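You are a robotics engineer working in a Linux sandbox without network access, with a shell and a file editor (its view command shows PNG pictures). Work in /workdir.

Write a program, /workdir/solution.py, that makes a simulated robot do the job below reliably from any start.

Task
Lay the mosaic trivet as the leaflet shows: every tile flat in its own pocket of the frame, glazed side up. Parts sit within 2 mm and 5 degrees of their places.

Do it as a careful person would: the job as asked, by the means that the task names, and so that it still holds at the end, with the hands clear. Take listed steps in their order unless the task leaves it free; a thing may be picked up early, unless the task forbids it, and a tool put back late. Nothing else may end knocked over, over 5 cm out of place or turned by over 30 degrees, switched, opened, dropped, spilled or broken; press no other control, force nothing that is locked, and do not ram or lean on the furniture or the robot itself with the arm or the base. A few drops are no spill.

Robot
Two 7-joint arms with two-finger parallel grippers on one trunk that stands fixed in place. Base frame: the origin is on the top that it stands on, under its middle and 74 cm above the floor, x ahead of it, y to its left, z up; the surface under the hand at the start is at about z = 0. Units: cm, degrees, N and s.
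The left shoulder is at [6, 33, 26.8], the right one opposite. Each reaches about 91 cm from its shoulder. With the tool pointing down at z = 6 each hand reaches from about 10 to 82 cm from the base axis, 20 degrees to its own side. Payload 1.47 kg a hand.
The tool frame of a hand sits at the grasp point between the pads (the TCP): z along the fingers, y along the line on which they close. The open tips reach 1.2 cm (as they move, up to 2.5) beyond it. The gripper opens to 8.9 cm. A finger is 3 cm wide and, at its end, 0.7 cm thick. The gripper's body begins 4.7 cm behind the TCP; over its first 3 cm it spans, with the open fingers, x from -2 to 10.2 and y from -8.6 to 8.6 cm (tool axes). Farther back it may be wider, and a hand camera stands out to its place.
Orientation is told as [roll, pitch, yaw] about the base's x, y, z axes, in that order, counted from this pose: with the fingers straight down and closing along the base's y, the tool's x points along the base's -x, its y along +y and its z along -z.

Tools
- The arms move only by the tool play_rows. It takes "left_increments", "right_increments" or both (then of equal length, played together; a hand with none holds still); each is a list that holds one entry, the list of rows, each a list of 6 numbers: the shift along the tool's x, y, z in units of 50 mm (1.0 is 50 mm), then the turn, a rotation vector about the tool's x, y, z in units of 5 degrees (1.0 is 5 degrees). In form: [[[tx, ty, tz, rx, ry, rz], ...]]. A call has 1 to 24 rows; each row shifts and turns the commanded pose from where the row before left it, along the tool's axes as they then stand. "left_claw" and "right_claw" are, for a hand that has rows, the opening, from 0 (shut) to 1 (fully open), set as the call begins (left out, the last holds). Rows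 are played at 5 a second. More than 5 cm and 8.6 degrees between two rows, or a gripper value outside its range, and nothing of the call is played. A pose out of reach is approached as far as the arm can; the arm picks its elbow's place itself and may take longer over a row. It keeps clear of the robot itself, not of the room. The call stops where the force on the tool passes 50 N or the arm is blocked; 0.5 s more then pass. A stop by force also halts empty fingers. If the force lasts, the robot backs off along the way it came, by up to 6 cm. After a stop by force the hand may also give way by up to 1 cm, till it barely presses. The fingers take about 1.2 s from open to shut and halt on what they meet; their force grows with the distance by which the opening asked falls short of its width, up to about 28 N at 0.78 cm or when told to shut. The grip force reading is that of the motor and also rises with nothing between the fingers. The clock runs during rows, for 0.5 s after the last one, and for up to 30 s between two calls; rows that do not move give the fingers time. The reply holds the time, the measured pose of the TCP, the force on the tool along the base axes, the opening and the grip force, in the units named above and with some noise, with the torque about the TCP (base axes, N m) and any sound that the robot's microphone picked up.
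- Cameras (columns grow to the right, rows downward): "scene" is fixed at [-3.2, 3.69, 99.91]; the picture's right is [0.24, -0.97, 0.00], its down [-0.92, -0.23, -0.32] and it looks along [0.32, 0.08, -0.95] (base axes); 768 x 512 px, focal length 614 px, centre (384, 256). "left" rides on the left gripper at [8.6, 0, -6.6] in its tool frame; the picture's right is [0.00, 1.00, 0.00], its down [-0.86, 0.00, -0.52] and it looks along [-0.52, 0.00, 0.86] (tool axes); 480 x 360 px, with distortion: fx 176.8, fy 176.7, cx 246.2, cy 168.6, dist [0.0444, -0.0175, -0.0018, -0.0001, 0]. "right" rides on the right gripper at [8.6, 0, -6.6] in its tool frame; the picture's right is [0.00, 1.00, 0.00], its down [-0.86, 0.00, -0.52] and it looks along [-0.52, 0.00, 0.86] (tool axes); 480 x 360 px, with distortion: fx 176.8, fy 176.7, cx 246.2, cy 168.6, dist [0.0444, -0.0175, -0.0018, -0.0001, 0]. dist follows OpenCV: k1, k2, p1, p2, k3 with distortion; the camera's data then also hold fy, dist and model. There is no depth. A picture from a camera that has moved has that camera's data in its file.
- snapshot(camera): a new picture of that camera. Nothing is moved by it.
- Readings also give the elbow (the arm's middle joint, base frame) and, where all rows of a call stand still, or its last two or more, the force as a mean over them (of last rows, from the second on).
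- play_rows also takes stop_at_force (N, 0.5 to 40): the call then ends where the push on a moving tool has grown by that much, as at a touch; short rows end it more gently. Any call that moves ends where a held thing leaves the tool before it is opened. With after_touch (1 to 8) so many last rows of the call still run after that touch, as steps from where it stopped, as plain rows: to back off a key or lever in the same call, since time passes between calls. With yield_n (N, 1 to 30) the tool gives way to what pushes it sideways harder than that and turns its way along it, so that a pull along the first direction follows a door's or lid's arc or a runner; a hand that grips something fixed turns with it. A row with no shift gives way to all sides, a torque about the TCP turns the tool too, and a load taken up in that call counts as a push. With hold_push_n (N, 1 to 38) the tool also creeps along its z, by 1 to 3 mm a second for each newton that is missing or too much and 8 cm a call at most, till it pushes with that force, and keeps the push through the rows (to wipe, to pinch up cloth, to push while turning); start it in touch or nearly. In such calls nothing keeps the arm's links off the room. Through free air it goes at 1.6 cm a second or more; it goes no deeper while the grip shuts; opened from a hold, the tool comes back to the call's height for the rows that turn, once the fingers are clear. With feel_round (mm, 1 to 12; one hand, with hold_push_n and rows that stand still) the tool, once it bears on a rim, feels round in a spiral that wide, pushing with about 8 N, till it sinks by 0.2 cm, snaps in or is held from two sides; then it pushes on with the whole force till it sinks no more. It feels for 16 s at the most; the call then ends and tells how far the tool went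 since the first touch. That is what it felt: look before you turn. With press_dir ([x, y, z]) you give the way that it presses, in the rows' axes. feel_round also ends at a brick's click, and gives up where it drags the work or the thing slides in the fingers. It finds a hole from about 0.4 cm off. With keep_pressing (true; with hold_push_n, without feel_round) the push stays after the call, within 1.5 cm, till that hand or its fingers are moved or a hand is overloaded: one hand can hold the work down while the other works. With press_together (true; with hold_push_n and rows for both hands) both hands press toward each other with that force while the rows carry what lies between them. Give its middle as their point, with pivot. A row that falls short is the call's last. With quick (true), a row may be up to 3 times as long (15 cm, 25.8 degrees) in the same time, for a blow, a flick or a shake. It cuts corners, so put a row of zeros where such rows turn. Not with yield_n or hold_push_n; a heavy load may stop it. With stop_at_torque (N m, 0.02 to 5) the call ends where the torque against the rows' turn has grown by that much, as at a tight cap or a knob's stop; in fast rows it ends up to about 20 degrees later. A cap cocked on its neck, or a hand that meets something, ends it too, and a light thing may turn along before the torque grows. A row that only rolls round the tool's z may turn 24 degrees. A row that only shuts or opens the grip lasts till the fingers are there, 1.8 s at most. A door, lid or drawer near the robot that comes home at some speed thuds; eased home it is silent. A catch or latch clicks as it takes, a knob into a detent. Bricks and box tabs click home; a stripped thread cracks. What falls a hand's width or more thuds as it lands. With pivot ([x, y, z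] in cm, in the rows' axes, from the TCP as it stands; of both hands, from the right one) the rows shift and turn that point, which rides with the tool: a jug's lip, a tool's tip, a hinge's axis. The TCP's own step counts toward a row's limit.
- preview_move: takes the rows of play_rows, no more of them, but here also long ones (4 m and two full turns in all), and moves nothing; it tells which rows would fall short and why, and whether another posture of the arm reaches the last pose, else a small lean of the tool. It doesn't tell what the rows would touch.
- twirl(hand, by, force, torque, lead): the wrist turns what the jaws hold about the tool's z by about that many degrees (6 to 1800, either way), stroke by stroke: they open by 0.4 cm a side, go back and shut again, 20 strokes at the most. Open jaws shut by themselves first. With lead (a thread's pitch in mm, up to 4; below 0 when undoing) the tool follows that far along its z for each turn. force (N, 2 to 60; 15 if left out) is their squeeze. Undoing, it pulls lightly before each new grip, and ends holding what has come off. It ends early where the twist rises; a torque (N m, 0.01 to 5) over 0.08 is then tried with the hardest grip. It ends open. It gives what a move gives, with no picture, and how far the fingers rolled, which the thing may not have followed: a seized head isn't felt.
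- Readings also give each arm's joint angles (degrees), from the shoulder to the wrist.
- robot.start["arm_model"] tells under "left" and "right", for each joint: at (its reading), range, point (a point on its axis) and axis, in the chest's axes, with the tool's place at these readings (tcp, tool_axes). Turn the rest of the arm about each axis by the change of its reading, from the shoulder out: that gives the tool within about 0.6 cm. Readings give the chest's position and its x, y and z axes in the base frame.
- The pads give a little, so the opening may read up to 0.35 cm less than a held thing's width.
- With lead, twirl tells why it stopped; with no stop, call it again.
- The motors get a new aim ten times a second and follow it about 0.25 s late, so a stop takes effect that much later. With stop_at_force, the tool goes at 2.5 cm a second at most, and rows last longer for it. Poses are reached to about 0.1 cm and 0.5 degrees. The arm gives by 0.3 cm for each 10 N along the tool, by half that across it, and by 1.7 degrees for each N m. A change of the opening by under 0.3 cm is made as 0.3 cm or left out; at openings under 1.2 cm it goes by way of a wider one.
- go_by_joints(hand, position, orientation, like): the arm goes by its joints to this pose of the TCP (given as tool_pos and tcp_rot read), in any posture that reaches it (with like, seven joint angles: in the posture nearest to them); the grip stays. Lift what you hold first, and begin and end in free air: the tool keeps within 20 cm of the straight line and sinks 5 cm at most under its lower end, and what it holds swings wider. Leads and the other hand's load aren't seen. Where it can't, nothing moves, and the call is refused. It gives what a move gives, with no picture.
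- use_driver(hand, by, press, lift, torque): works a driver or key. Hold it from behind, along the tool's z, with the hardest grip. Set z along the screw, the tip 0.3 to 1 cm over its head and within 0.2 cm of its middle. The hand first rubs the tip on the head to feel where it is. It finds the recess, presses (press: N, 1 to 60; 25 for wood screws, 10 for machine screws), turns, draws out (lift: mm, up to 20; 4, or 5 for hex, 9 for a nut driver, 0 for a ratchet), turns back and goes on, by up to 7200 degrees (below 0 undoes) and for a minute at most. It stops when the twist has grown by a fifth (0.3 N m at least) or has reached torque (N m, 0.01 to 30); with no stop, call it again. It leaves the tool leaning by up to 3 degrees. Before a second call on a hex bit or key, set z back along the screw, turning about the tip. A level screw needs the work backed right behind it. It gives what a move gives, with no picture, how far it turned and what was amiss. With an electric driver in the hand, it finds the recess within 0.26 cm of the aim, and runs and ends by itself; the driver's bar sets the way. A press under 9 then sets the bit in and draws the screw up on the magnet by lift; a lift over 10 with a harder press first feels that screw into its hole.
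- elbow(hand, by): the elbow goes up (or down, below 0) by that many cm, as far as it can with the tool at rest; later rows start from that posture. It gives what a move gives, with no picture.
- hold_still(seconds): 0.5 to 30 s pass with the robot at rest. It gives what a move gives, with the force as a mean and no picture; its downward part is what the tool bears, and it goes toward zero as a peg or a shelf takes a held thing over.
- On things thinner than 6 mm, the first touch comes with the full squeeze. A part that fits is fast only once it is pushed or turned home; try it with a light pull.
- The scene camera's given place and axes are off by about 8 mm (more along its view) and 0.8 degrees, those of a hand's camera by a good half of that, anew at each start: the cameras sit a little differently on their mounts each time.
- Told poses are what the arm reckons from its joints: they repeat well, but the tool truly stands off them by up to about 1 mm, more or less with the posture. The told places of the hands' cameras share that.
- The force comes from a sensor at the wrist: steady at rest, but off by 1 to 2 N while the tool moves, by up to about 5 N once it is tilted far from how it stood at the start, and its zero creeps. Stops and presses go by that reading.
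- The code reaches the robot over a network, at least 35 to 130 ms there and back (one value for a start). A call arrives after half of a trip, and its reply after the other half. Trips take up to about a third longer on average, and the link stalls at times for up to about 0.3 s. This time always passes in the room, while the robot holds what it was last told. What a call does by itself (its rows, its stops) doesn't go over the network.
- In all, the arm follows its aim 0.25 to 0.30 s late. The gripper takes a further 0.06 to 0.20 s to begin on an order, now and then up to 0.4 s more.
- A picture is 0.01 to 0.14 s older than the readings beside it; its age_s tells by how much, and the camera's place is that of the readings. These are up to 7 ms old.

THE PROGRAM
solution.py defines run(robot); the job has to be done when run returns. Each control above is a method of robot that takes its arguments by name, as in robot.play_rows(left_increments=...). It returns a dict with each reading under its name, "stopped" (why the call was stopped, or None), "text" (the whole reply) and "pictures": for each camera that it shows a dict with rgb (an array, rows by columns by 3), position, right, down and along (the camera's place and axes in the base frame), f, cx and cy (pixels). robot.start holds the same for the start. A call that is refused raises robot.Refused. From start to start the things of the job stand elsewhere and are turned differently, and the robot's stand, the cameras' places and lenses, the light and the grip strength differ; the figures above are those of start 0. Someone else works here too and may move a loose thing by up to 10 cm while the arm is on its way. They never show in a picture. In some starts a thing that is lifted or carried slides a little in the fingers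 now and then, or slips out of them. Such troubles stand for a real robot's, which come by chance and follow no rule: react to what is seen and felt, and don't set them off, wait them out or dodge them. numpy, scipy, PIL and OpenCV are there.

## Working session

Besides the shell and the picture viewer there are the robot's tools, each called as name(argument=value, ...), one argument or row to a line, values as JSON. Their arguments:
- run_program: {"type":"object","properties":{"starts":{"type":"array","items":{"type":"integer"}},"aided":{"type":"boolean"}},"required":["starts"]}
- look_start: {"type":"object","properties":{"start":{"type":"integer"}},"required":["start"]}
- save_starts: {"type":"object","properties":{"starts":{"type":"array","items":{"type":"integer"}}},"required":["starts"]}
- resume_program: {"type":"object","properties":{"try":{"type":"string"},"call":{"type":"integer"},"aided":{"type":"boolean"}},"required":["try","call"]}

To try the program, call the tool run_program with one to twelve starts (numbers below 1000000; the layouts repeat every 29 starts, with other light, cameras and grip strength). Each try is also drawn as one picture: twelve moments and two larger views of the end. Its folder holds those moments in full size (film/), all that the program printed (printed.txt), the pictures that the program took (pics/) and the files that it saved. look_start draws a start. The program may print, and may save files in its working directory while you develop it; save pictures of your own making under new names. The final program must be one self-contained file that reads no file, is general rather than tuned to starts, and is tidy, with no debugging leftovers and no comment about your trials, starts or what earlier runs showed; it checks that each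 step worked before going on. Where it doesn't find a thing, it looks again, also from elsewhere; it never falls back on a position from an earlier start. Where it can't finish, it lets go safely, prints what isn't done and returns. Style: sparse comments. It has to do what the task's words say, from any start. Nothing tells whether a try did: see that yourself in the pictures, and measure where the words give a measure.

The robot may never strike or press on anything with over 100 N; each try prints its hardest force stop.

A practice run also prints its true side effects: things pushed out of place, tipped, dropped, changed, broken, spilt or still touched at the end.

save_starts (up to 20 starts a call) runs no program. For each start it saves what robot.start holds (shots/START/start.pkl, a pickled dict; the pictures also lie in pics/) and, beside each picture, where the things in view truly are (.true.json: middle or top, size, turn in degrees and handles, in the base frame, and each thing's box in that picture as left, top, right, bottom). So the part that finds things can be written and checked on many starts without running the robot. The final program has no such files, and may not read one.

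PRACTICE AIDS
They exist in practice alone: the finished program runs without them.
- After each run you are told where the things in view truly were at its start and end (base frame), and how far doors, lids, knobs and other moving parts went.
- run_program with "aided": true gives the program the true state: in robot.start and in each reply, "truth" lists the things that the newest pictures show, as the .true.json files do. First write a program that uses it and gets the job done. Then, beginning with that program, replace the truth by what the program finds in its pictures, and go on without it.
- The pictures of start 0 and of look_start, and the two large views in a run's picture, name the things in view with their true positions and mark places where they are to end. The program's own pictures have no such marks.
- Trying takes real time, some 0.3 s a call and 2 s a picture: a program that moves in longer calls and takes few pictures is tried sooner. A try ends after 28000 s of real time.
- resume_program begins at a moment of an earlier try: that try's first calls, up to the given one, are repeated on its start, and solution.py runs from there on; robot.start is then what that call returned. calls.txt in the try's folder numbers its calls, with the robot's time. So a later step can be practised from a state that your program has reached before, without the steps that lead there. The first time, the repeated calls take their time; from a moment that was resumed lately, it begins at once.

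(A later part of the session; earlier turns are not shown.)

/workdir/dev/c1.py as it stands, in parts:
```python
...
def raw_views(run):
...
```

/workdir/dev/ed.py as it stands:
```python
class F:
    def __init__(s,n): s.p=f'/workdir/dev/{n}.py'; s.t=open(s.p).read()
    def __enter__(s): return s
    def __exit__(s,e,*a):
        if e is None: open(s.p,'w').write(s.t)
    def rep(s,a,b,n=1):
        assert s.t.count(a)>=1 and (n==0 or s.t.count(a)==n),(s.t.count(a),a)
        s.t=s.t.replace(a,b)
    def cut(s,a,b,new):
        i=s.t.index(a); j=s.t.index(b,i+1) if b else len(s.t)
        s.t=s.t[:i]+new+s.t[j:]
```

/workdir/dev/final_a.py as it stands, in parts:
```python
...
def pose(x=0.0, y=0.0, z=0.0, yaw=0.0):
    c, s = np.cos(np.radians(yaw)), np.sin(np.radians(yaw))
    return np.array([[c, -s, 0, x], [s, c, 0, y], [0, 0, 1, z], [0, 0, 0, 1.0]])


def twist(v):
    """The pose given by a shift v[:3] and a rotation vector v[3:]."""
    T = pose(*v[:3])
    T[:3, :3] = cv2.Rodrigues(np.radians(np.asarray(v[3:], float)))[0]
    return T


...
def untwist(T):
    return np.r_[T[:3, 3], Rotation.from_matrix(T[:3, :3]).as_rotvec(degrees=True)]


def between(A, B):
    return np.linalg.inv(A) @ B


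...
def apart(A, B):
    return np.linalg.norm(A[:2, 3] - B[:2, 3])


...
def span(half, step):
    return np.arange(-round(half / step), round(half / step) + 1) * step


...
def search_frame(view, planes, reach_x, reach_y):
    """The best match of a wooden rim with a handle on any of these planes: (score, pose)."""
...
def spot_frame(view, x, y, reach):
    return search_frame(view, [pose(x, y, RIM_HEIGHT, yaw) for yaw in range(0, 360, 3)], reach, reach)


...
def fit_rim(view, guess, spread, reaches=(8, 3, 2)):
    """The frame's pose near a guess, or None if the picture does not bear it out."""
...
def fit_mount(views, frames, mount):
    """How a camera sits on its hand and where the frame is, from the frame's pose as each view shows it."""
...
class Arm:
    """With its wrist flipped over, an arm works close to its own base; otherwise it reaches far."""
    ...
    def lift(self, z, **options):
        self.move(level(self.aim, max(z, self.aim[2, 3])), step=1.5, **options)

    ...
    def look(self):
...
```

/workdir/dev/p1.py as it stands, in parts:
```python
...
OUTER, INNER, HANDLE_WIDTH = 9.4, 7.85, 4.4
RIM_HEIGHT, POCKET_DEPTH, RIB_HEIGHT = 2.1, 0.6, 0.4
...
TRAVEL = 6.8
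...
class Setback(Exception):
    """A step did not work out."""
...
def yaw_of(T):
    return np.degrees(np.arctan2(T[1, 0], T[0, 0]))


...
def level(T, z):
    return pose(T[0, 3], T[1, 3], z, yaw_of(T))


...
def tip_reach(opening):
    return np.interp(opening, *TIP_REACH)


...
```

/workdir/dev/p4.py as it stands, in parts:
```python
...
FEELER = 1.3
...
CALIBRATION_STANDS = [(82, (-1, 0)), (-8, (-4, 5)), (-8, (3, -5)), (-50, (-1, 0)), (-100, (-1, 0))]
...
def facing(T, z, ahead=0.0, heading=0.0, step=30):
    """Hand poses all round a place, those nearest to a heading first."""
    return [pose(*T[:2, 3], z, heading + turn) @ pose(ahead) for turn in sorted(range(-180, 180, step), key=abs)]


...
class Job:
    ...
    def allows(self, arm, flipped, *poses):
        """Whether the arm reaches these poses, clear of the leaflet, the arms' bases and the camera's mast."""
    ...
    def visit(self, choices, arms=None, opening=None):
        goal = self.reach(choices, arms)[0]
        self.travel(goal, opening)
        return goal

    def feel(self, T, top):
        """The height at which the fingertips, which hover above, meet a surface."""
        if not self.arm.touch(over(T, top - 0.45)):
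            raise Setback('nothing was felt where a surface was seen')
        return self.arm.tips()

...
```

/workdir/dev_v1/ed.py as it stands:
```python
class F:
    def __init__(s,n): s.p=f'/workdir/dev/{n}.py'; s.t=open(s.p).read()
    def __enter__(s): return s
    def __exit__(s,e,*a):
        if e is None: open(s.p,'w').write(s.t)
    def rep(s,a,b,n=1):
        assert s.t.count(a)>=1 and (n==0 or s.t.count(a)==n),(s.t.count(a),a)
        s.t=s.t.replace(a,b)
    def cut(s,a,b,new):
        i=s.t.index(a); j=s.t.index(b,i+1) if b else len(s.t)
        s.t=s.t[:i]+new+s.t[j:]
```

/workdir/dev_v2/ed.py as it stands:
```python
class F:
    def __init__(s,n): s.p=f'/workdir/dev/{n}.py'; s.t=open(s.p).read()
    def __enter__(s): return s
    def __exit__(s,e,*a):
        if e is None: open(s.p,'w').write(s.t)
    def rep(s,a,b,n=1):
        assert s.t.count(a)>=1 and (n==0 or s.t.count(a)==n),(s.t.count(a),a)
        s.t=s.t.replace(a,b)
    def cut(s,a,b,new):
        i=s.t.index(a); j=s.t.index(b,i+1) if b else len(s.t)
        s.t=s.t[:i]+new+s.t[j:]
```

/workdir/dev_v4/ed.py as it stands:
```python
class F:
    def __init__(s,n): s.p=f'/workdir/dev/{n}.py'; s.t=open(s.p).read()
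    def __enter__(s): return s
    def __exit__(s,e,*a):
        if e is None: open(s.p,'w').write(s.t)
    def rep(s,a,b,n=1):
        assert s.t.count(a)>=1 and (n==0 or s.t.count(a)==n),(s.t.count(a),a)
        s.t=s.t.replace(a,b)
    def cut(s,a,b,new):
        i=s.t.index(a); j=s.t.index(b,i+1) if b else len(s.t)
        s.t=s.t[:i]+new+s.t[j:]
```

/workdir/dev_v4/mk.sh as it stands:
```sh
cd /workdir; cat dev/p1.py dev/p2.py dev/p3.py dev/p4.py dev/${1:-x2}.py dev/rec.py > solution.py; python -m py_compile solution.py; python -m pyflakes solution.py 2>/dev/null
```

View /workdir/v/a.png

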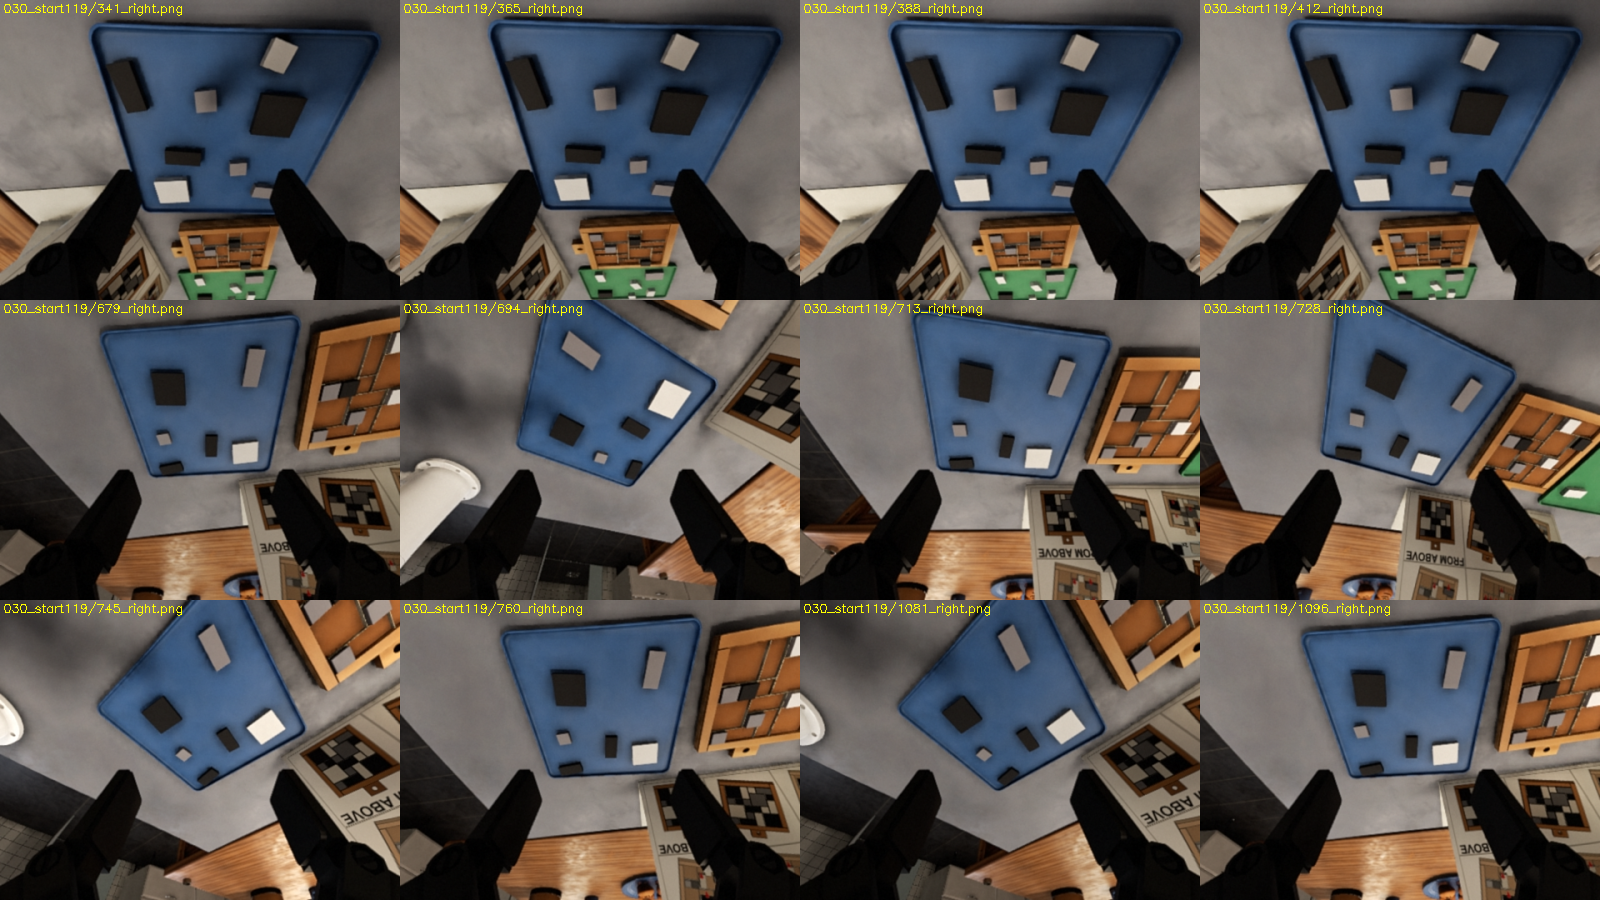

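```bash
cd /workdir && grep -h "rise" runs/0{18,20,21,22,25,26,31}*/trace.txt | sed 's/.*rise //' | sort -g | sed -n '1,3p;$p' ; grep -h "rise" runs/0{18,20,21,22,25,26,31}*/trace.txt | sed 's/.*rise //' | sort -g | tail -4
cd dev && python - <<'EOF'
from ed import F
with F('p1') as f:
    f.rep('''def finger_edges(view, reach):''','''def sight_frame(view, guess):
    """The frame's pose as it appears to a camera whose own place is only roughly known, or None."""
    score, T = search_frame(view, [guess @ pose(z=z, yaw=yaw) for z in span(3, 0.5) for yaw in span(2, 2)], 6, 6)
    return fit_rim(view, T, [1, 1, 1, 1, 1, 3], (12, 6, 3, 2)) if score > 0.15 else None


def finger_edges(view, reach):''')
EOF
cat > c2.py <<'EOF'
from c1 import *
import builtins, time, off
off.print=lambda *a:None
rng=np.random.default_rng(int(sys.argv[1])); sig=np.array([1,1,1.7])*float(sys.argv[2])
runs=[os.path.basename(os.path.dirname(p)) for g in sys.argv[3:] for p in sorted(glob.glob(f'/workdir/runs/{g}*/log.pkl'))]
tot={'old':[0,0,0],'new':[0,0,0]}
def cal(vs,mount,frame,how):
    for v in vs: v.camera=v.hand@mount
    guess=spot_frame(vs[0],*frame[:2,3],14)[1]
    fr=[fit_rim(v,guess,[1,1,1,1,1,3],(22,10,4,2)) if how=='old' else sight_frame(v,guess) for v in vs]
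    ok=[T is not None for T in fr]
    a=[v for v,k in zip(vs,ok) if k]; b=[T for T in fr if T is not None]
    if len(a)<4: return None,ok
    try: return fit_mount(a,b,mount)[0],ok
    except Setback: return None,ok
def remake(v,mount):
    class A: pass
    a=A(); a.side=v.side; a.hand=v.hand; a.mount=mount; a.opening=v.opening; a.calibrated=False
    class R:
        def snapshot(s,camera): return {'pictures':{v.side:v.picture}}
    a.robot=R()
    return Arm.look(a)
for run in runs:
    views,mounts=raw_views(run)
    for side in ('left','right'):
        vs=[]
        for v in views:
            if v.side==side and abs(v.opening-3)<.3:
                if vs and v.hand[2,3]>12: break
                vs.append(v)
            elif vs: break
        if len(vs)<4: continue
        frame=mounts['left'][1]; m0=vs[0].mount0
        true,ok=cal(vs,m0,frame,'new')
        if true is None: print(run,side,'BASE FAIL',ok); continue
        line=f'{run} {side} {len(vs)} {untwist(between(m0,true))[:3]} {all(ok)}'
        if side in mounts: line+=' d=%.2f'%np.linalg.norm((true-mounts[side][0])[:2,3])
        for k in range(3):
            d=np.r_[rng.normal(size=3)*sig, rng.normal(size=3)*.3]; m=true@twist(d)
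            for how in tot:
                M,ok=cal([remake(v,m) for v in vs],m,frame,how)
                r=1 if M is None else 0 if np.linalg.norm((M-true)[:3,3])<.12 else 2
                tot[how][r]+=1
                if how=='new' and (r or not all(ok)): line+=f' | {r} {d[:3]} {np.array(ok)*1}'+('' if M is None else f' {(M-true)[:3,3]}')
        print(line,flush=True)
print(tot)
EOF
(OMP_NUM_THREADS=1 timeout 550 python c2.py 1 0.7 022 031 > /tmp/a.txt 2>&1 &  OMP_NUM_THREADS=1 timeout 550 python c2.py 2 0.7 020 021 > /tmp/b.txt 2>&1; wait); cat /tmp/a.txt /tmp/b.txt
```

```text
-0.02938461538461512
-0.028769230769230436
-0.028769230769230436
0.06999999999999984
0.06061538461538474
0.061846153846154106
0.06999999999999984
0.06999999999999984
022_start100 left 6 [ 0.022 -0.141  0.451] True d=0.03
022_start100 right 5 [-0.276  0.005  0.19 ] True d=0.03
022_start101 left 6 [ 0.339  0.072 -0.117] True d=0.02
022_start101 right 5 [-0.063  0.048 -0.207] True d=0.00
022_start102 left 6 [ 0.29  -0.497 -0.461] True d=0.00
022_start102 right 5 [-0.099  0.472  0.107] True d=0.00
022_start103 left 6 [ 0.04   0.017 -0.161] True d=0.00
022_start103 right 5 [ 0.093 -0.275  0.025] True d=0.00
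022_start104 left 6 [ 0.154 -0.118  0.458] True d=0.00
022_start104 right 5 [-0.18   0.247 -0.314] True d=0.00
022_start105 left 6 [-0.262  0.032  0.259] True d=0.00
022_start105 right 5 [ 0.259 -0.27  -1.02 ] True d=0.01
022_start106 left 6 [ 0.306  0.415 -0.747] True d=0.00
022_start106 right 5 [ 0.032 -0.07   1.218] True d=0.00
022_start107 left 6 [ 0.021  0.023 -0.008] True d=0.01
022_start107 right 5 [0.421 0.11  0.382] True d=0.04
022_start108 left 6 [-0.065 -0.084  0.364] True d=0.00
022_start108 right 5 [-0.115 -0.297  0.129] True d=0.03
022_start109 left 6 [0.199 0.282 0.258] True d=0.00 | 0 [ 0.339  1.12  -2.714] [1 1 1 0 1 1] [0.011 0.019 0.014]
022_start109 right 5 [-0.144  0.132  0.031] True d=0.00
031_start111 left 6 [ 0.404  0.481 -0.421] True d=0.00
031_start111 right 5 [-0.464 -0.463 -1.142] True d=0.04
031_start119 left 6 [ 0.441 -0.074  0.415] True d=0.00
031_start119 right 5 [-0.177  0.42   1.465] True
{'old': [58, 13, 1], 'new': [72, 0, 0]}
020_start18 left 6 [0.383 0.362 0.19 ] True d=0.00
020_start18 right 5 [-0.045 -0.47  -0.142] True d=0.00
020_start3 left 6 [ 0.165 -0.167  0.994] True d=0.01
020_start3 right 5 [-0.121  0.281  0.451] True d=0.00
020_start36 left 6 [-0.209  0.263 -1.218] True d=0.00
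020_start36 right 5 [-0.278 -0.167  0.08 ] True d=0.00
020_start37 left 6 [-0.046  0.069  0.356] True d=0.01
020_start37 right 5 [0.467 0.238 0.219] True d=0.01
020_start38 left 6 [ 0.323  0.03  -0.514] True d=0.00
020_start38 right 5 [ 0.256 -0.655  0.239] True d=0.03
020_start39 left 6 [-0.018  0.234 -0.018] True d=0.00
020_start39 right 5 [-0.092  0.291 -1.59 ] True d=0.03
020_start4 left 6 [0.199 0.224 1.392] True d=0.04
020_start4 right 5 [-0.101  0.036 -0.559] True d=0.00
020_start41 left 6 [-0.294 -0.117  0.417] True d=0.00
020_start41 right 5 [-0.114  0.288 -0.275] True d=0.00
021_start42 left 6 [ 0.24  -0.03  -0.482] True d=0.00
021_start42 right 5 [-0.199 -0.244 -0.44 ] True d=0.01
021_start43 left 6 [0.175 0.256 0.473] True d=0.01
021_start43 right 5 [ 0.199 -0.442  0.523] True d=0.01
021_start44 left BASE FAIL [True, True, True, True, True, True]
021_start44 right 4 [ 0.641 -0.343  0.071] True d=0.02
021_start45 left 6 [-0.108 -0.349 -1.13 ] True d=0.00
021_start45 right 5 [-0.241 -0.092  0.66 ] True d=0.03
021_start46 left 6 [0.169 0.152 0.047] True d=0.00
021_start46 right 5 [ 0.116 -0.08   0.221] True d=0.01
021_start47 left 6 [ 0.168 -0.188 -0.381] True d=0.01
021_start47 right 5 [-0.066  0.253  0.765] True d=0.00
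{'old': [66, 11, 4], 'new': [81, 0, 0]}
```

```bash
cd /workdir && head -12 runs/021_start44/trace.txt | cut -c1-220; cd dev && cat > c3.py <<'EOF'
from c1 import *
rng=np.random.default_rng(1); sig=np.array([1,1,1.7])*0.7
runs=[os.path.basename(os.path.dirname(p)) for g in sys.argv[1:] for p in sorted(glob.glob(f'/workdir/runs/{g}*/log.pkl'))]
for run in runs:
    views,mounts=raw_views(run); v=views[0]; true,frame=mounts['left']; line=run
    for k in range(5):
        d=np.r_[rng.normal(size=3)*sig, rng.normal(size=3)*.3]; v.camera=v.hand@true@twist(d)
        s,T=spot_frame(v,36,14,24)
        a=fit_rim(v,T,[1,1,1,1,1,3]); b=sight_frame(v,T)
        line+=' | %.1f %.2f %d%d'%(d[2],s,a is not None,b is not None)
        if a is not None and b is not None and apart(a,b)>.3: line+=' DIFF %.1f'%apart(a,b)
    print(line,flush=True)
EOF
OMP_NUM_THREADS=1 python c3.py 022 031 020
```

```text
[2] posture left True [40.5, -8.3, 0.5, 110.1, 0.1, 78.3, -139.0]
[6] found frame [29.247 15.208  2.234  0.151  0.577 -0.004] 0.75
[19] calib 6 [True, True, True, False, True, True]
[19] fit [-0.253 -0.376  0.208 -0.628 -1.83  -0.428  0.107 -1.316 -0.96   0.   ] [0.325 0.469 0.155 0.072 0.105 0.25 ] 0.8861538461538462 []
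[19] Setback: the views of the frame disagree
[22] found frame [23.005 14.197  2.24  -0.016  0.677 -0.427] 0.78
[36] calib 6 [True, True, True, True, True, True]
[36] fit [ 0.024 -0.13   0.055 -0.5   -0.382 -0.154  0.104 -0.175 -0.094  0.   ] [0.034 0.03  0.012 0.041 0.083 0.06 ] 0.9982332155477032 []
[36] fit [ 0.025 -0.132  0.056 -0.502 -0.371 -0.183  0.105 -0.172 -0.063 -0.705] [0.034 0.031 0.013 0.042 0.083 0.06 ] 0.9909365558912386 [16, 16, 16, 16, 16, 16]
[42]   frame [23.279 14.17   2.103 -0.005  0.051 -0.403]
[42] mount [ -8.664   0.03    6.476 109.251 109.318  30.465] [23.305 14.157  2.1    0.     0.    -0.481] rise 0.011846153846154284
[46] posture right False [37.3, -43.0, -64.1, 114.7, -38.0, 87.9, -132.0]
022_start100 | 0.4 0.77 11 | 0.4 0.76 11 | -0.6 0.78 11 | 0.0 0.77 11 | -0.2 0.75 11
022_start101 | -0.4 0.88 11 | 0.2 0.87 11 | -0.1 0.86 11 | 0.4 0.89 11 | 1.1 0.77 11
022_start102 | -1.2 0.71 11 | -2.0 0.66 11 | 0.3 0.74 11 | 0.9 0.64 11 | -0.8 0.75 11
022_start103 | -0.1 0.71 11 | -1.7 0.69 11 | 1.5 0.61 11 | -0.8 0.74 11 | -0.9 0.70 11
022_start104 | -2.9 0.61 11 | -1.0 0.72 11 | -0.2 0.84 11 | -1.3 0.78 11 | -0.3 0.85 11
022_start105 | -1.3 0.77 11 | -2.5 0.58 11 | 0.8 0.84 11 | -0.1 0.87 11 | -0.7 0.76 11
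022_start106 | -1.1 0.77 11 | -1.9 0.66 11 | 0.0 0.82 11 | 2.2 0.55 11 | -1.5 0.73 11
022_start107 | -0.3 0.75 11 | -0.4 0.74 11 | -0.8 0.71 11 | 0.4 0.66 11 | -1.7 0.68 11
022_start108 | 0.2 0.87 11 | -0.4 0.80 11 | 0.8 0.80 11 | -1.0 0.79 11 | 0.0 0.85 11
022_start109 | -2.9 0.64 11 | -2.1 0.70 11 | -1.1 0.76 11 | -1.0 0.79 11 | -0.9 0.77 11
031_start111 | -0.6 0.72 11 | 0.4 0.66 11 | -0.4 0.71 11 | -0.1 0.69 11 | -1.1 0.72 11
031_start119 | 0.6 0.84 11 | -2.7 0.53 11 DIFF 0.5 | 0.2 0.85 11 | -0.0 0.78 11 | 1.0 0.81 11
020_start18 | -0.9 0.74 11 | 0.5 0.62 11 | -1.6 0.71 11 | 0.1 0.74 11 | -0.1 0.73 11
020_start3 | -0.1 0.78 11 | -1.0 0.73 11 | -1.9 0.54 11 | -2.7 0.59 11 | 1.0 0.82 11
020_start36 | -0.2 0.79 11 | 0.3 0.74 11 | -0.2 0.77 11 | -0.7 0.78 11 | -0.5 0.75 11
020_start37 | 0.0 0.80 11 | 0.1 0.77 11 | -0.5 0.77 11 | 0.5 0.75 11 | 0.2 0.80 11
020_start38 | 1.2 0.84 11 | -0.2 0.81 11 | 0.2 0.85 11 | -1.6 0.72 11 | -1.1 0.71 11
020_start39 | 2.0 0.46 11 | 0.9 0.63 11 | 2.7 0.48 11 | -1.5 0.70 11 | 0.7 0.56 11
020_start4 | -1.1 0.69 11 | 0.2 0.63 11 | 1.1 0.50 11 | -0.9 0.71 11 | -0.2 0.71 11
020_start41 | 0.8 0.79 11 | -0.2 0.76 11 | -0.8 0.77 11 | -3.7 0.59 11 DIFF 2.0 | -0.7 0.79 11
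```

```bash
cd /workdir && python - <<'EOF'
import glob,re,numpy as np
v=[]
for f in glob.glob('runs/*/trace.txt'):
    for l in open(f):
        m=re.match(r'\[\d+\] fit \[(.*?)\] \[(.*?)\] ([\d.]+) \[(.*)\]',l)
        if m and m[4]:
            s=np.array(m[2].split(),float); v.append((s[:3].max(),float(m[3]),min(map(int,m[4].split(','))),f))
v.sort(); print(len(v)); print(*v[-8:],sep='\n'); print(sorted(x[1] for x in v)[:5], sorted(x[2] for x in v)[:10])
EOF
```

```text
158
(np.float64(0.107), 0.9416909620991254, 16, 'runs/031_start111/trace.txt')
(np.float64(0.112), 0.9541984732824428, 16, 'runs/025_start49/trace.txt')
(np.float64(0.114), 0.9528795811518325, 16, 'runs/024_start28/trace.txt')
(np.float64(0.117), 0.9419847328244275, 16, 'runs/031_start119/trace.txt')
(np.float64(0.12), 0.9666666666666667, 14, 'runs/018_start28/trace.txt')
(np.float64(0.121), 0.92578125, 16, 'runs/018_start4/trace.txt')
(np.float64(0.121), 0.9462209302325582, 16, 'runs/018_start28/trace.txt')
(np.float64(0.124), 0.947129909365559, 16, 'runs/025_start46/trace.txt')
[0.9144385026737968, 0.9229357798165138, 0.9246323529411765, 0.92578125, 0.9257884972170687] [13, 14, 14, 14, 14, 14, 14, 15, 15, 15]
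```

```bash
cd /workdir/dev && grep -c "def sight_frame" p1.py && python - <<'EOF'
from ed import F
with F('p1') as f:
    f.rep("[:, :3]).max() > 0.3 or","[:, :3]).max() > 0.2 or")
with F('p4') as f:
    f.rep("CALIBRATION_STANDS = [(82, (-1, 0)), (-8, (-4, 5)), (-8, (3, -5)), (-50, (-1, 0)), (-100, (-1, 0))]",
          "CALIBRATION_STANDS = [(82, -1, 0), (-8, -4, 5), (-50, -1, 0), (-100, -1, 0), (-170, -1, 0), (-8, 3, -5)]")
    f.cut('''        self.visit(facing(self.frame, 15, -1, -8), [arm], 3.0)''','''        arm.mount, self.frame = pose(z=arm.rise) @ mount, frame''',
'''        self.visit(facing(self.frame, 15, -1, -8), [arm], 3.0)
        views = [arm.look()]
        guess = spot_frame(views[0], *self.frame[:2, 3], 14)[1]
        for turn, x, y in CALIBRATION_STANDS:
            stand = level(guess, 8) @ pose(yaw=turn + 20 * (self.setbacks % 3)) @ pose(x, y)
            if self.allows(arm, arm.flipped, stand):
                self.visit([stand], [arm])
                views.append(arm.look())
        frames = [sight_frame(view, guess) for view in views]
        print('calib', len(views), [T is not None for T in frames])
        views, frames = ([item for item, T in zip(items, frames) if T is not None] for items in (views, frames))
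        if (np.diff(sorted(yaw_of(view.hand) for view in views)) > 20).sum() < 2:
            raise Setback('the frame was not seen from enough sides')
        mount, frame = fit_mount(views, frames, arm.mount)
        spots = facing(frame, RIM_HEIGHT + 3.1, 0.5 - OUTER, yaw_of(frame) + 90 * self.setbacks, 90)
        arm.rise = self.feel(self.visit(spots, [arm], FEELER), RIM_HEIGHT) - RIM_HEIGHT
        arm.lift(TRAVEL)
        if abs(arm.rise) > 0.25:
            raise Setback("the frame's rim was not felt at its height")
''')
    f.rep('''        self.stray.pose = arm.hand @ pose(z=-tip_reach(arm.opening))
''','''        self.stray.pose = arm.hand @ pose(z=-tip_reach(arm.opening))
        self.tried = [T for T in self.tried if apart(T, self.stray.pose) > 3]
''')
EOF
cd .. && bash dev/mk.sh x7
```

```text
1
```

run_program(
  starts=[119,111,44,39,36,4,12,17],
)

```text
start 119: the program ran to its end; ended at 121 s after 56 calls; force stops 0; side effects: none; picture: runs/032_start119/film.png
truly, at the start (base frame, cm): trivet frame middle [36.0, 20.0, 1.1], turned -90.0 degrees; large black tile middle [42.7, 53.7, 0.9], turned -4.0 degrees; large white tile middle [43.1, 0.6, 0.9], turned -92.0 degrees; large grey tile middle [27.3, 38.3, 0.9], turned -88.0 degrees; large black tile middle [28.5, -10.8, 0.9], turned -11.0 degrees; oblong white tile middle [42.7, 38.3, 0.9], turned -84.0 degrees; oblong black tile middle [44.5, -15.4, 0.9], turned 94.0 degrees; oblong white tile middle [32.4, 45.8, 0.9], turned 110.0 degrees; oblong black tile middle [40.4, -5.9, 0.9], turned -10.0 degrees; oblong white tile middle [27.3, 53.7, 0.9], turned -94.0 degrees; oblong grey tile middle [27.8, 2.4, 0.9], turned -13.0 degrees; small grey tile middle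 [40.5, 46.4, 0.9], turned -170.0 degrees; small grey tile middle [36.4, -12.1, 0.9], turned 9.0 degrees; small white tile middle [33.6, 56.6, 0.9], turned 98.0 degrees; small grey tile middle [35.5, 1.5, 0.9], turned -103.0 degrees; small black tile middle [35.0, 38.3, 0.9], turned -86.0 degrees
truly, at the end (base frame, cm): trivet frame middle [36.0, 20.0, 1.1], turned -90.0 degrees; large black tile middle [42.7, 53.7, 0.9], turned -4.0 degrees; large white tile middle [43.1, 0.6, 0.9], turned -92.0 degrees; large grey tile middle [27.3, 38.3, 0.9], turned -88.0 degrees; large black tile middle [28.5, -10.8, 0.9], turned -11.0 degrees; oblong white tile middle [42.7, 38.3, 0.9], turned -84.0 degrees; oblong black tile middle [44.5, -15.4, 0.9], turned 94.0 degrees; oblong white tile middle [32.4, 45.8, 0.9], turned 110.0 degrees; oblong black tile middle [40.4, -5.9, 0.9], turned -10.0 degrees; oblong grey tile middle [27.8, 2.4, 0.9], turned -13.0 degrees; small grey tile middle [40.5, 46.4, 0.9], turned -170.0 degrees; small grey tile middle [36.4, -12.1, 0.9], turned 9.0 degrees; small white tile middle [33.6, 56.6, 0.9], turned 98.0 degrees; small grey tile middle [35.5, 1.5, 0.9], turned -103.0 degrees; small black tile middle [35.0, 38.3, 0.9], turned -86.0 degrees; small grey tile middle [35.0, -17.0, 0.9], turned -15.0 degrees

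start 111: the program ran to its end; ended at 138 s after 57 calls; force stops 0; side effects: none; picture: runs/032_start111/film.png
truly, at the start (base frame, cm): trivet frame middle [36.0, 15.0, 1.1], turned -90.0 degrees; large black tile middle [43.7, 50.4, 0.9], turned 120.0 degrees; large white tile middle [43.4, -4.8, 0.9], turned -89.0 degrees; large grey tile middle [27.3, 33.3, 0.9], turned -88.0 degrees; large black tile middle [27.2, -19.3, 0.9], turned 4.0 degrees; oblong white tile middle [42.7, 33.3, 0.9], turned -84.0 degrees; oblong black tile middle [32.7, -10.2, 0.9], turned -7.0 degrees; oblong white tile middle [35.0, 41.0, 0.9], turned -3.0 degrees; oblong black tile middle [33.3, -16.0, 0.9], turned 87.0 degrees; oblong white tile middle [25.2, 47.6, 0.9], turned 131.0 degrees; oblong grey tile middle [28.0, -4.0, 0.9], turned -10.0 degrees; small grey tile middle [40.6, 39.7, 0.9], turned 65.0 degrees; small grey tile middle [44.5, -15.9, 0.9], turned -29.0 degrees; small white tile middle [33.0, 51.8, 0.9], turned 150.0 degrees; small grey tile middle [35.7, -4.4, 0.9], turned -100.0 degrees; small black tile middle [35.0, 33.3, 0.9], turned -86.0 degrees
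truly, at the end (base frame, cm): trivet frame middle [36.0, 15.0, 1.1], turned -90.0 degrees; large black tile middle [43.7, 50.4, 0.9], turned 120.0 degrees; large white tile middle [43.4, -4.8, 0.9], turned -89.0 degrees; large grey tile middle [27.3, 33.3, 0.9], turned -88.0 degrees; oblong white tile middle [42.7, 33.3, 0.9], turned -84.0 degrees; oblong black tile middle [32.7, -10.2, 0.9], turned -7.0 degrees; oblong white tile middle [35.0, 41.0, 0.9], turned -3.0 degrees; oblong black tile middle [33.3, -16.0, 0.9], turned 87.0 degrees; oblong white tile middle [25.2, 47.6, 0.9], turned 131.0 degrees; oblong grey tile middle [28.0, -4.0, 0.9], turned -10.0 degrees; small grey tile middle [40.6, 39.7, 0.9], turned 65.0 degrees; small grey tile middle [44.5, -15.9, 0.9], turned -29.0 degrees; small white tile middle [33.0, 51.8, 0.9], turned 150.0 degrees; small grey tile middle [35.7, -4.4, 0.9], turned -100.0 degrees; small black tile middle [35.0, 33.3, 0.9], turned -86.0 degrees; small grey tile middle [38.2, -17.4, 0.9], turned 167.0 degrees

start 44: the program ran to its end; ended at 126 s after 56 calls; force stops 0; side effects: none; picture: runs/032_start44/film.png
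truly, at the start (base frame, cm): trivet frame middle [31.0, 15.0, 1.1], turned -90.0 degrees; large black tile middle [37.7, 48.7, 0.9], turned -4.0 degrees; large white tile middle [37.9, -3.9, 0.9], turned -90.0 degrees; large grey tile middle [22.3, 33.3, 0.9], turned -88.0 degrees; large black tile middle [21.7, -19.7, 0.9], turned 146.0 degrees; oblong white tile middle [37.7, 33.3, 0.9], turned -84.0 degrees; oblong black tile middle [34.9, -16.1, 0.9], turned 17.0 degrees; oblong white tile middle [30.0, 41.0, 0.9], turned -3.0 degrees; oblong black tile middle [29.5, -10.9, 0.9], turned -101.0 degrees; oblong white tile middle [22.3, 48.7, 0.9], turned -94.0 degrees; oblong grey tile middle [22.5, -2.6, 0.9], turned -12.0 degrees; small grey tile middle [37.7, 41.0, 0.9], turned -83.0 degrees; small grey tile middle [28.9, -18.3, 0.9], turned -100.0 degrees; small white tile middle [30.0, 48.7, 0.9], turned -5.0 degrees; small grey tile middle [30.2, -3.2, 0.9], turned -101.0 degrees; small black tile middle [30.0, 33.3, 0.9], turned -86.0 degrees
truly, at the end (base frame, cm): trivet frame middle [31.0, 15.0, 1.1], turned -90.0 degrees; large black tile middle [37.7, 48.7, 0.9], turned -4.0 degrees; large white tile middle [37.9, -3.9, 0.9], turned -90.0 degrees; large grey tile middle [22.3, 33.3, 0.9], turned -88.0 degrees; large black tile middle [21.7, -19.7, 0.9], turned 146.0 degrees; oblong white tile middle [37.7, 33.3, 0.9], turned -84.0 degrees; oblong black tile middle [34.9, -16.1, 0.9], turned 17.0 degrees; oblong white tile middle [30.0, 41.0, 0.9], turned -3.0 degrees; oblong black tile middle [29.5, -10.9, 0.9], turned -101.0 degrees; oblong grey tile middle [22.5, -2.6, 0.9], turned -12.0 degrees; small grey tile middle [37.7, 41.0, 0.9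], turned -83.0 degrees; small grey tile middle [28.9, -18.3, 0.9], turned -100.0 degrees; small white tile middle [30.0, 48.7, 0.9], turned -5.0 degrees; small grey tile middle [30.2, -3.2, 0.9], turned -101.0 degrees; small black tile middle [30.0, 33.3, 0.9], turned -86.0 degrees; small grey tile middle [38.8, -22.2, 0.9], turned 77.0 degrees

start 39: the program ran to its end; ended at 133 s after 57 calls; force stops 0; side effects: none; picture: runs/032_start39/film.png
truly, at the start (base frame, cm): trivet frame middle [31.0, 20.0, 1.1], turned -90.0 degrees; large black tile middle [37.7, 53.7, 0.9], turned -4.0 degrees; large white tile middle [39.0, 0.2, 0.9], turned -87.0 degrees; large grey tile middle [22.3, 38.3, 0.9], turned -88.0 degrees; large black tile middle [23.3, -14.9, 0.9], turned 6.0 degrees; oblong white tile middle [37.7, 38.3, 0.9], turned -84.0 degrees; oblong black tile middle [40.7, -16.8, 0.9], turned 56.0 degrees; oblong white tile middle [30.0, 46.0, 0.9], turned -3.0 degrees; oblong black tile middle [31.2, -7.4, 0.9], turned -98.0 degrees; oblong white tile middle [22.3, 53.7, 0.9], turned -94.0 degrees; oblong grey tile middle [23.6, 0.5, 0.9], turned -8.0 degrees; small grey tile middle [40.1, 46.3, 0.9], turned 26.0 degrees; small grey tile middle [37.3, -10.1, 0.9], turned 111.0 degrees; small white tile middle [35.2, 44.6, 0.9], turned -8.0 degrees; small grey tile middle [31.3, 0.3, 0.9], turned -98.0 degrees; small black tile middle [30.0, 38.3, 0.9], turned -86.0 degrees
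truly, at the end (base frame, cm): trivet frame middle [31.0, 20.0, 1.1], turned -90.0 degrees; large black tile middle [37.7, 53.7, 0.9], turned -4.0 degrees; large white tile middle [39.0, 0.2, 0.9], turned -87.0 degrees; large grey tile middle [22.3, 38.3, 0.9], turned -88.0 degrees; large black tile middle [23.3, -14.9, 0.9], turned 6.0 degrees; oblong white tile middle [37.7, 38.3, 0.9], turned -84.0 degrees; oblong black tile middle [40.7, -16.8, 0.9], turned 56.0 degrees; oblong white tile middle [30.0, 46.0, 0.9], turned -3.0 degrees; oblong black tile middle [31.2, -7.4, 0.9], turned -98.0 degrees; oblong white tile middle [22.3, 53.7, 0.9], turned -94.0 degrees; oblong grey tile middle [23.6, 0.5, 0.9], turned -8.0 degrees; small grey tile middle [40.1, 46.3, 0.9], turned 26.0 degrees; small grey tile middle [37.3, -10.1, 0.9], turned 111.0 degrees; small white tile middle [35.2, 44.6, 0.9], turned -8.0 degrees; small grey tile middle [31.3, 0.3, 0.9], turned -98.0 degrees; small black tile middle [30.0, 38.3, 0.9], turned -86.0 degrees

start 36: the program ran to its end; ended at 140 s after 59 calls; force stops 0; side effects: none; picture: runs/032_start36/film.png
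truly, at the start (base frame, cm): trivet frame middle [36.0, 15.0, 1.1], turned -90.0 degrees; large black tile middle [42.7, 48.7, 0.9], turned -4.0 degrees; large white tile middle [42.7, -3.3, 0.9], turned -86.0 degrees; large grey tile middle [27.3, 33.3, 0.9], turned -88.0 degrees; large black tile middle [27.3, -18.7, 0.9], turned 7.0 degrees; oblong white tile middle [42.7, 33.3, 0.9], turned -84.0 degrees; oblong black tile middle [42.7, -18.7, 0.9], turned -96.0 degrees; oblong white tile middle [26.2, 46.5, 0.9], turned 110.0 degrees; oblong black tile middle [35.0, -11.0, 0.9], turned -96.0 degrees; oblong white tile middle [34.4, 46.2, 0.9], turned -139.0 degrees; oblong grey tile middle [27.3, -3.3, 0.9], turned -7.0 degrees; small grey tile middle [45.8, 41.2, 0.9], turned -120.0 degrees; small grey tile middle [40.8, -12.5, 0.9], turned -121.0 degrees; small white tile middle [33.3, 51.5, 0.9], turned 88.0 degrees; small grey tile middle [35.0, -3.3, 0.9], turned -97.0 degrees; small black tile middle [35.0, 33.3, 0.9], turned -86.0 degrees
truly, at the end (base frame, cm): trivet frame middle [36.0, 15.0, 1.1], turned -90.0 degrees; large black tile middle [42.7, 48.7, 0.9], turned -4.0 degrees; large white tile middle [42.7, -3.3, 0.9], turned -86.0 degrees; large grey tile middle [27.3, 33.3, 0.9], turned -88.0 degrees; large black tile middle [27.3, -18.7, 0.9], turned 7.0 degrees; oblong white tile middle [42.7, 33.3, 0.9], turned -84.0 degrees; oblong black tile middle [42.7, -18.7, 0.9], turned -96.0 degrees; oblong white tile middle [26.2, 46.5, 0.9], turned 110.0 degrees; oblong black tile middle [35.0, -11.0, 0.9], turned -96.0 degrees; oblong white tile middle [34.4, 46.2, 0.9], turned -139.0 degrees; oblong grey tile middle [27.3, -3.3, 0.9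], turned -7.0 degrees; small grey tile middle [45.8, 41.2, 0.9], turned -120.0 degrees; small grey tile middle [40.8, -12.5, 0.9], turned -121.0 degrees; small white tile middle [33.3, 51.5, 0.9], turned 88.0 degrees; small grey tile middle [35.0, -3.3, 0.9], turned -97.0 degrees; small black tile middle [35.0, 33.3, 0.9], turned -86.0 degrees

start 4: the program ran to its end; ended at 190 s after 82 calls; force stops 0; side effects: none; picture: runs/032_start4/film.png
truly, at the start (base frame, cm): trivet frame middle [31.0, 20.0, 1.1], turned -90.0 degrees; large black tile middle [38.5, 55.1, 0.9], turned 121.0 degrees; large white tile middle [37.8, 0.0, 0.9], turned -85.0 degrees; large grey tile middle [22.3, 38.3, 0.9], turned -88.0 degrees; large black tile middle [22.5, -15.4, 0.9], turned 7.0 degrees; oblong white tile middle [37.7, 38.3, 0.9], turned -84.0 degrees; oblong black tile middle [39.6, -16.9, 0.9], turned 80.0 degrees; oblong white tile middle [30.0, 46.0, 0.9], turned -3.0 degrees; oblong black tile middle [27.8, -12.1, 0.9], turned -86.0 degrees; oblong white tile middle [24.8, 51.3, 0.9], turned -159.0 degrees; oblong grey tile middle [22.4, 0.0, 0.9], turned -7.0 degrees; small grey tile middle [35.9, 47.2, 0.9], turned 109.0 degrees; small grey tile middle [40.7, -7.7, 0.9], turned -123.0 degrees; small white tile middle [24.8, 57.4, 0.9], turned 146.0 degrees; small grey tile middle [30.1, 0.0, 0.9], turned -96.0 degrees; small black tile middle [30.0, 38.3, 0.9], turned -86.0 degrees
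truly, at the end (base frame, cm): trivet frame middle [28.9, 17.8, 1.1], turned -92.0 degrees; large black tile middle [38.5, 55.1, 0.9], turned 121.0 degrees; large white tile middle [37.8, 0.0, 0.9], turned -85.0 degrees; large grey tile middle [22.3, 38.3, 0.9], turned -88.0 degrees; large black tile middle [22.5, -15.4, 0.9], turned 7.0 degrees; oblong white tile middle [37.7, 38.3, 0.9], turned -84.0 degrees; oblong black tile middle [39.6, -16.9, 0.9], turned 80.0 degrees; oblong white tile middle [30.0, 46.0, 0.9], turned -3.0 degrees; oblong black tile middle [27.8, -12.1, 0.9], turned -86.0 degrees; oblong white tile middle [24.8, 51.3, 0.9], turned -159.0 degrees; oblong grey tile middle [22.4, 0.0, 0.9], turned -7.0 degrees; small grey tile middle [35.9, 47.2, 0.9], turned 109.0 degrees; small grey tile middle [40.7, -7.7, 0.9], turned -123.0 degrees; small grey tile middle [30.1, 0.0, 0.9], turned -96.0 degrees; small black tile middle [30.0, 38.3, 0.9], turned -86.0 degrees; small grey tile middle [36.4, -6.7, 0.9], turned -168.0 degrees

start 12: the program ran to its end; ended at 138 s after 59 calls; force stops 0; side effects: none; picture: runs/032_start12/film.png
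truly, at the start (base frame, cm): trivet frame middle [36.0, 5.0, 1.1], turned -90.0 degrees; large black tile middle [41.7, 37.2, 0.9], turned 50.0 degrees; large white tile middle [42.7, -13.3, 0.9], turned -86.0 degrees; large grey tile middle [27.3, 23.3, 0.9], turned -88.0 degrees; large black tile middle [27.3, -28.7, 0.9], turned 7.0 degrees; oblong white tile middle [42.7, 23.3, 0.9], turned -84.0 degrees; oblong black tile middle [44.3, -27.8, 0.9], turned 50.0 degrees; oblong white tile middle [35.0, 31.0, 0.9], turned -3.0 degrees; oblong black tile middle [37.6, -28.6, 0.9], turned -175.0 degrees; oblong white tile middle [29.7, 40.2, 0.9], turned -59.0 degrees; oblong grey tile middle [27.3, -13.3, 0.9], turned -7.0 degrees; small grey tile middle [42.7, 31.0, 0.9], turned -83.0 degrees; small grey tile middle [43.3, -19.8, 0.9], turned 102.0 degrees; small white tile middle [35.0, 38.7, 0.9], turned -5.0 degrees; small grey tile middle [35.0, -13.3, 0.9], turned -97.0 degrees; small black tile middle [35.0, 23.3, 0.9], turned -86.0 degrees
truly, at the end (base frame, cm): trivet frame middle [36.0, 5.0, 1.1], turned -90.0 degrees; large black tile middle [41.7, 37.2, 0.9], turned 50.0 degrees; large white tile middle [42.7, -13.3, 0.9], turned -86.0 degrees; large grey tile middle [27.3, 23.3, 0.9], turned -88.0 degrees; large black tile middle [27.3, -28.7, 0.9], turned 7.0 degrees; oblong white tile middle [42.7, 23.3, 0.9], turned -84.0 degrees; oblong black tile middle [44.3, -27.8, 0.9], turned 50.0 degrees; oblong white tile middle [35.0, 31.0, 0.9], turned -3.0 degrees; oblong black tile middle [37.6, -28.6, 0.9], turned -175.0 degrees; oblong white tile middle [29.7, 40.2, 0.9], turned -59.0 degrees; oblong grey tile middle [27.3, -13.3, 0.9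], turned -7.0 degrees; small grey tile middle [42.7, 31.0, 0.9], turned -83.0 degrees; small grey tile middle [43.3, -19.8, 0.9], turned 102.0 degrees; small white tile middle [35.0, 38.7, 0.9], turned -5.0 degrees; small grey tile middle [35.0, -13.3, 0.9], turned -97.0 degrees; small black tile middle [35.0, 23.3, 0.9], turned -86.0 degrees

start 17: the program ran to its end; ended at 131 s after 57 calls; force stops 0; side effects: none; picture: runs/032_start17/film.png
truly, at the start (base frame, cm): trivet frame middle [31.0, 20.0, 1.1], turned -90.0 degrees; large black tile middle [37.7, 53.7, 0.9], turned -4.0 degrees; large white tile middle [37.7, 1.7, 0.9], turned -86.0 degrees; large grey tile middle [22.3, 38.3, 0.9], turned -88.0 degrees; large black tile middle [27.0, -15.5, 0.9], turned 119.0 degrees; oblong white tile middle [37.7, 38.3, 0.9], turned -84.0 degrees; oblong black tile middle [20.9, -13.0, 0.9], turned 87.0 degrees; oblong white tile middle [29.0, 46.8, 0.9], turned 141.0 degrees; oblong black tile middle [28.7, -6.0, 0.9], turned -154.0 degrees; oblong white tile middle [22.3, 53.7, 0.9], turned -94.0 degrees; oblong grey tile middle [22.3, 1.7, 0.9], turned -7.0 degrees; small grey tile middle [35.7, 43.6, 0.9], turned 167.0 degrees; small grey tile middle [41.5, -5.1, 0.9], turned -59.0 degrees; small white tile middle [32.1, 56.7, 0.9], turned 175.0 degrees; small grey tile middle [30.0, 1.7, 0.9], turned -97.0 degrees; small black tile middle [30.0, 38.3, 0.9], turned -86.0 degrees
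truly, at the end (base frame, cm): trivet frame middle [31.0, 20.0, 1.1], turned -90.0 degrees; large black tile middle [37.7, 53.7, 0.9], turned -4.0 degrees; large white tile middle [37.7, 1.7, 0.9], turned -86.0 degrees; large grey tile middle [22.3, 38.3, 0.9], turned -88.0 degrees; large black tile middle [27.0, -15.5, 0.9], turned 119.0 degrees; oblong white tile middle [37.7, 38.3, 0.9], turned -84.0 degrees; oblong black tile middle [20.9, -13.0, 0.9], turned 87.0 degrees; oblong white tile middle [29.0, 46.8, 0.9], turned 141.0 degrees; oblong black tile middle [28.7, -6.0, 0.9], turned -154.0 degrees; oblong grey tile middle [22.3, 1.7, 0.9], turned -7.0 degrees; small grey tile middle [35.7, 43.6, 0.9], turned 167.0 degrees; small grey tile middle [41.5, -5.1, 0.9], turned -59.0 degrees; small white tile middle [32.1, 56.7, 0.9], turned 175.0 degrees; small grey tile middle [30.0, 1.7, 0.9], turned -97.0 degrees; small black tile middle [30.0, 38.3, 0.9], turned -86.0 degrees; small grey tile middle [33.4, -13.4, 0.9], turned -104.0 degrees
```

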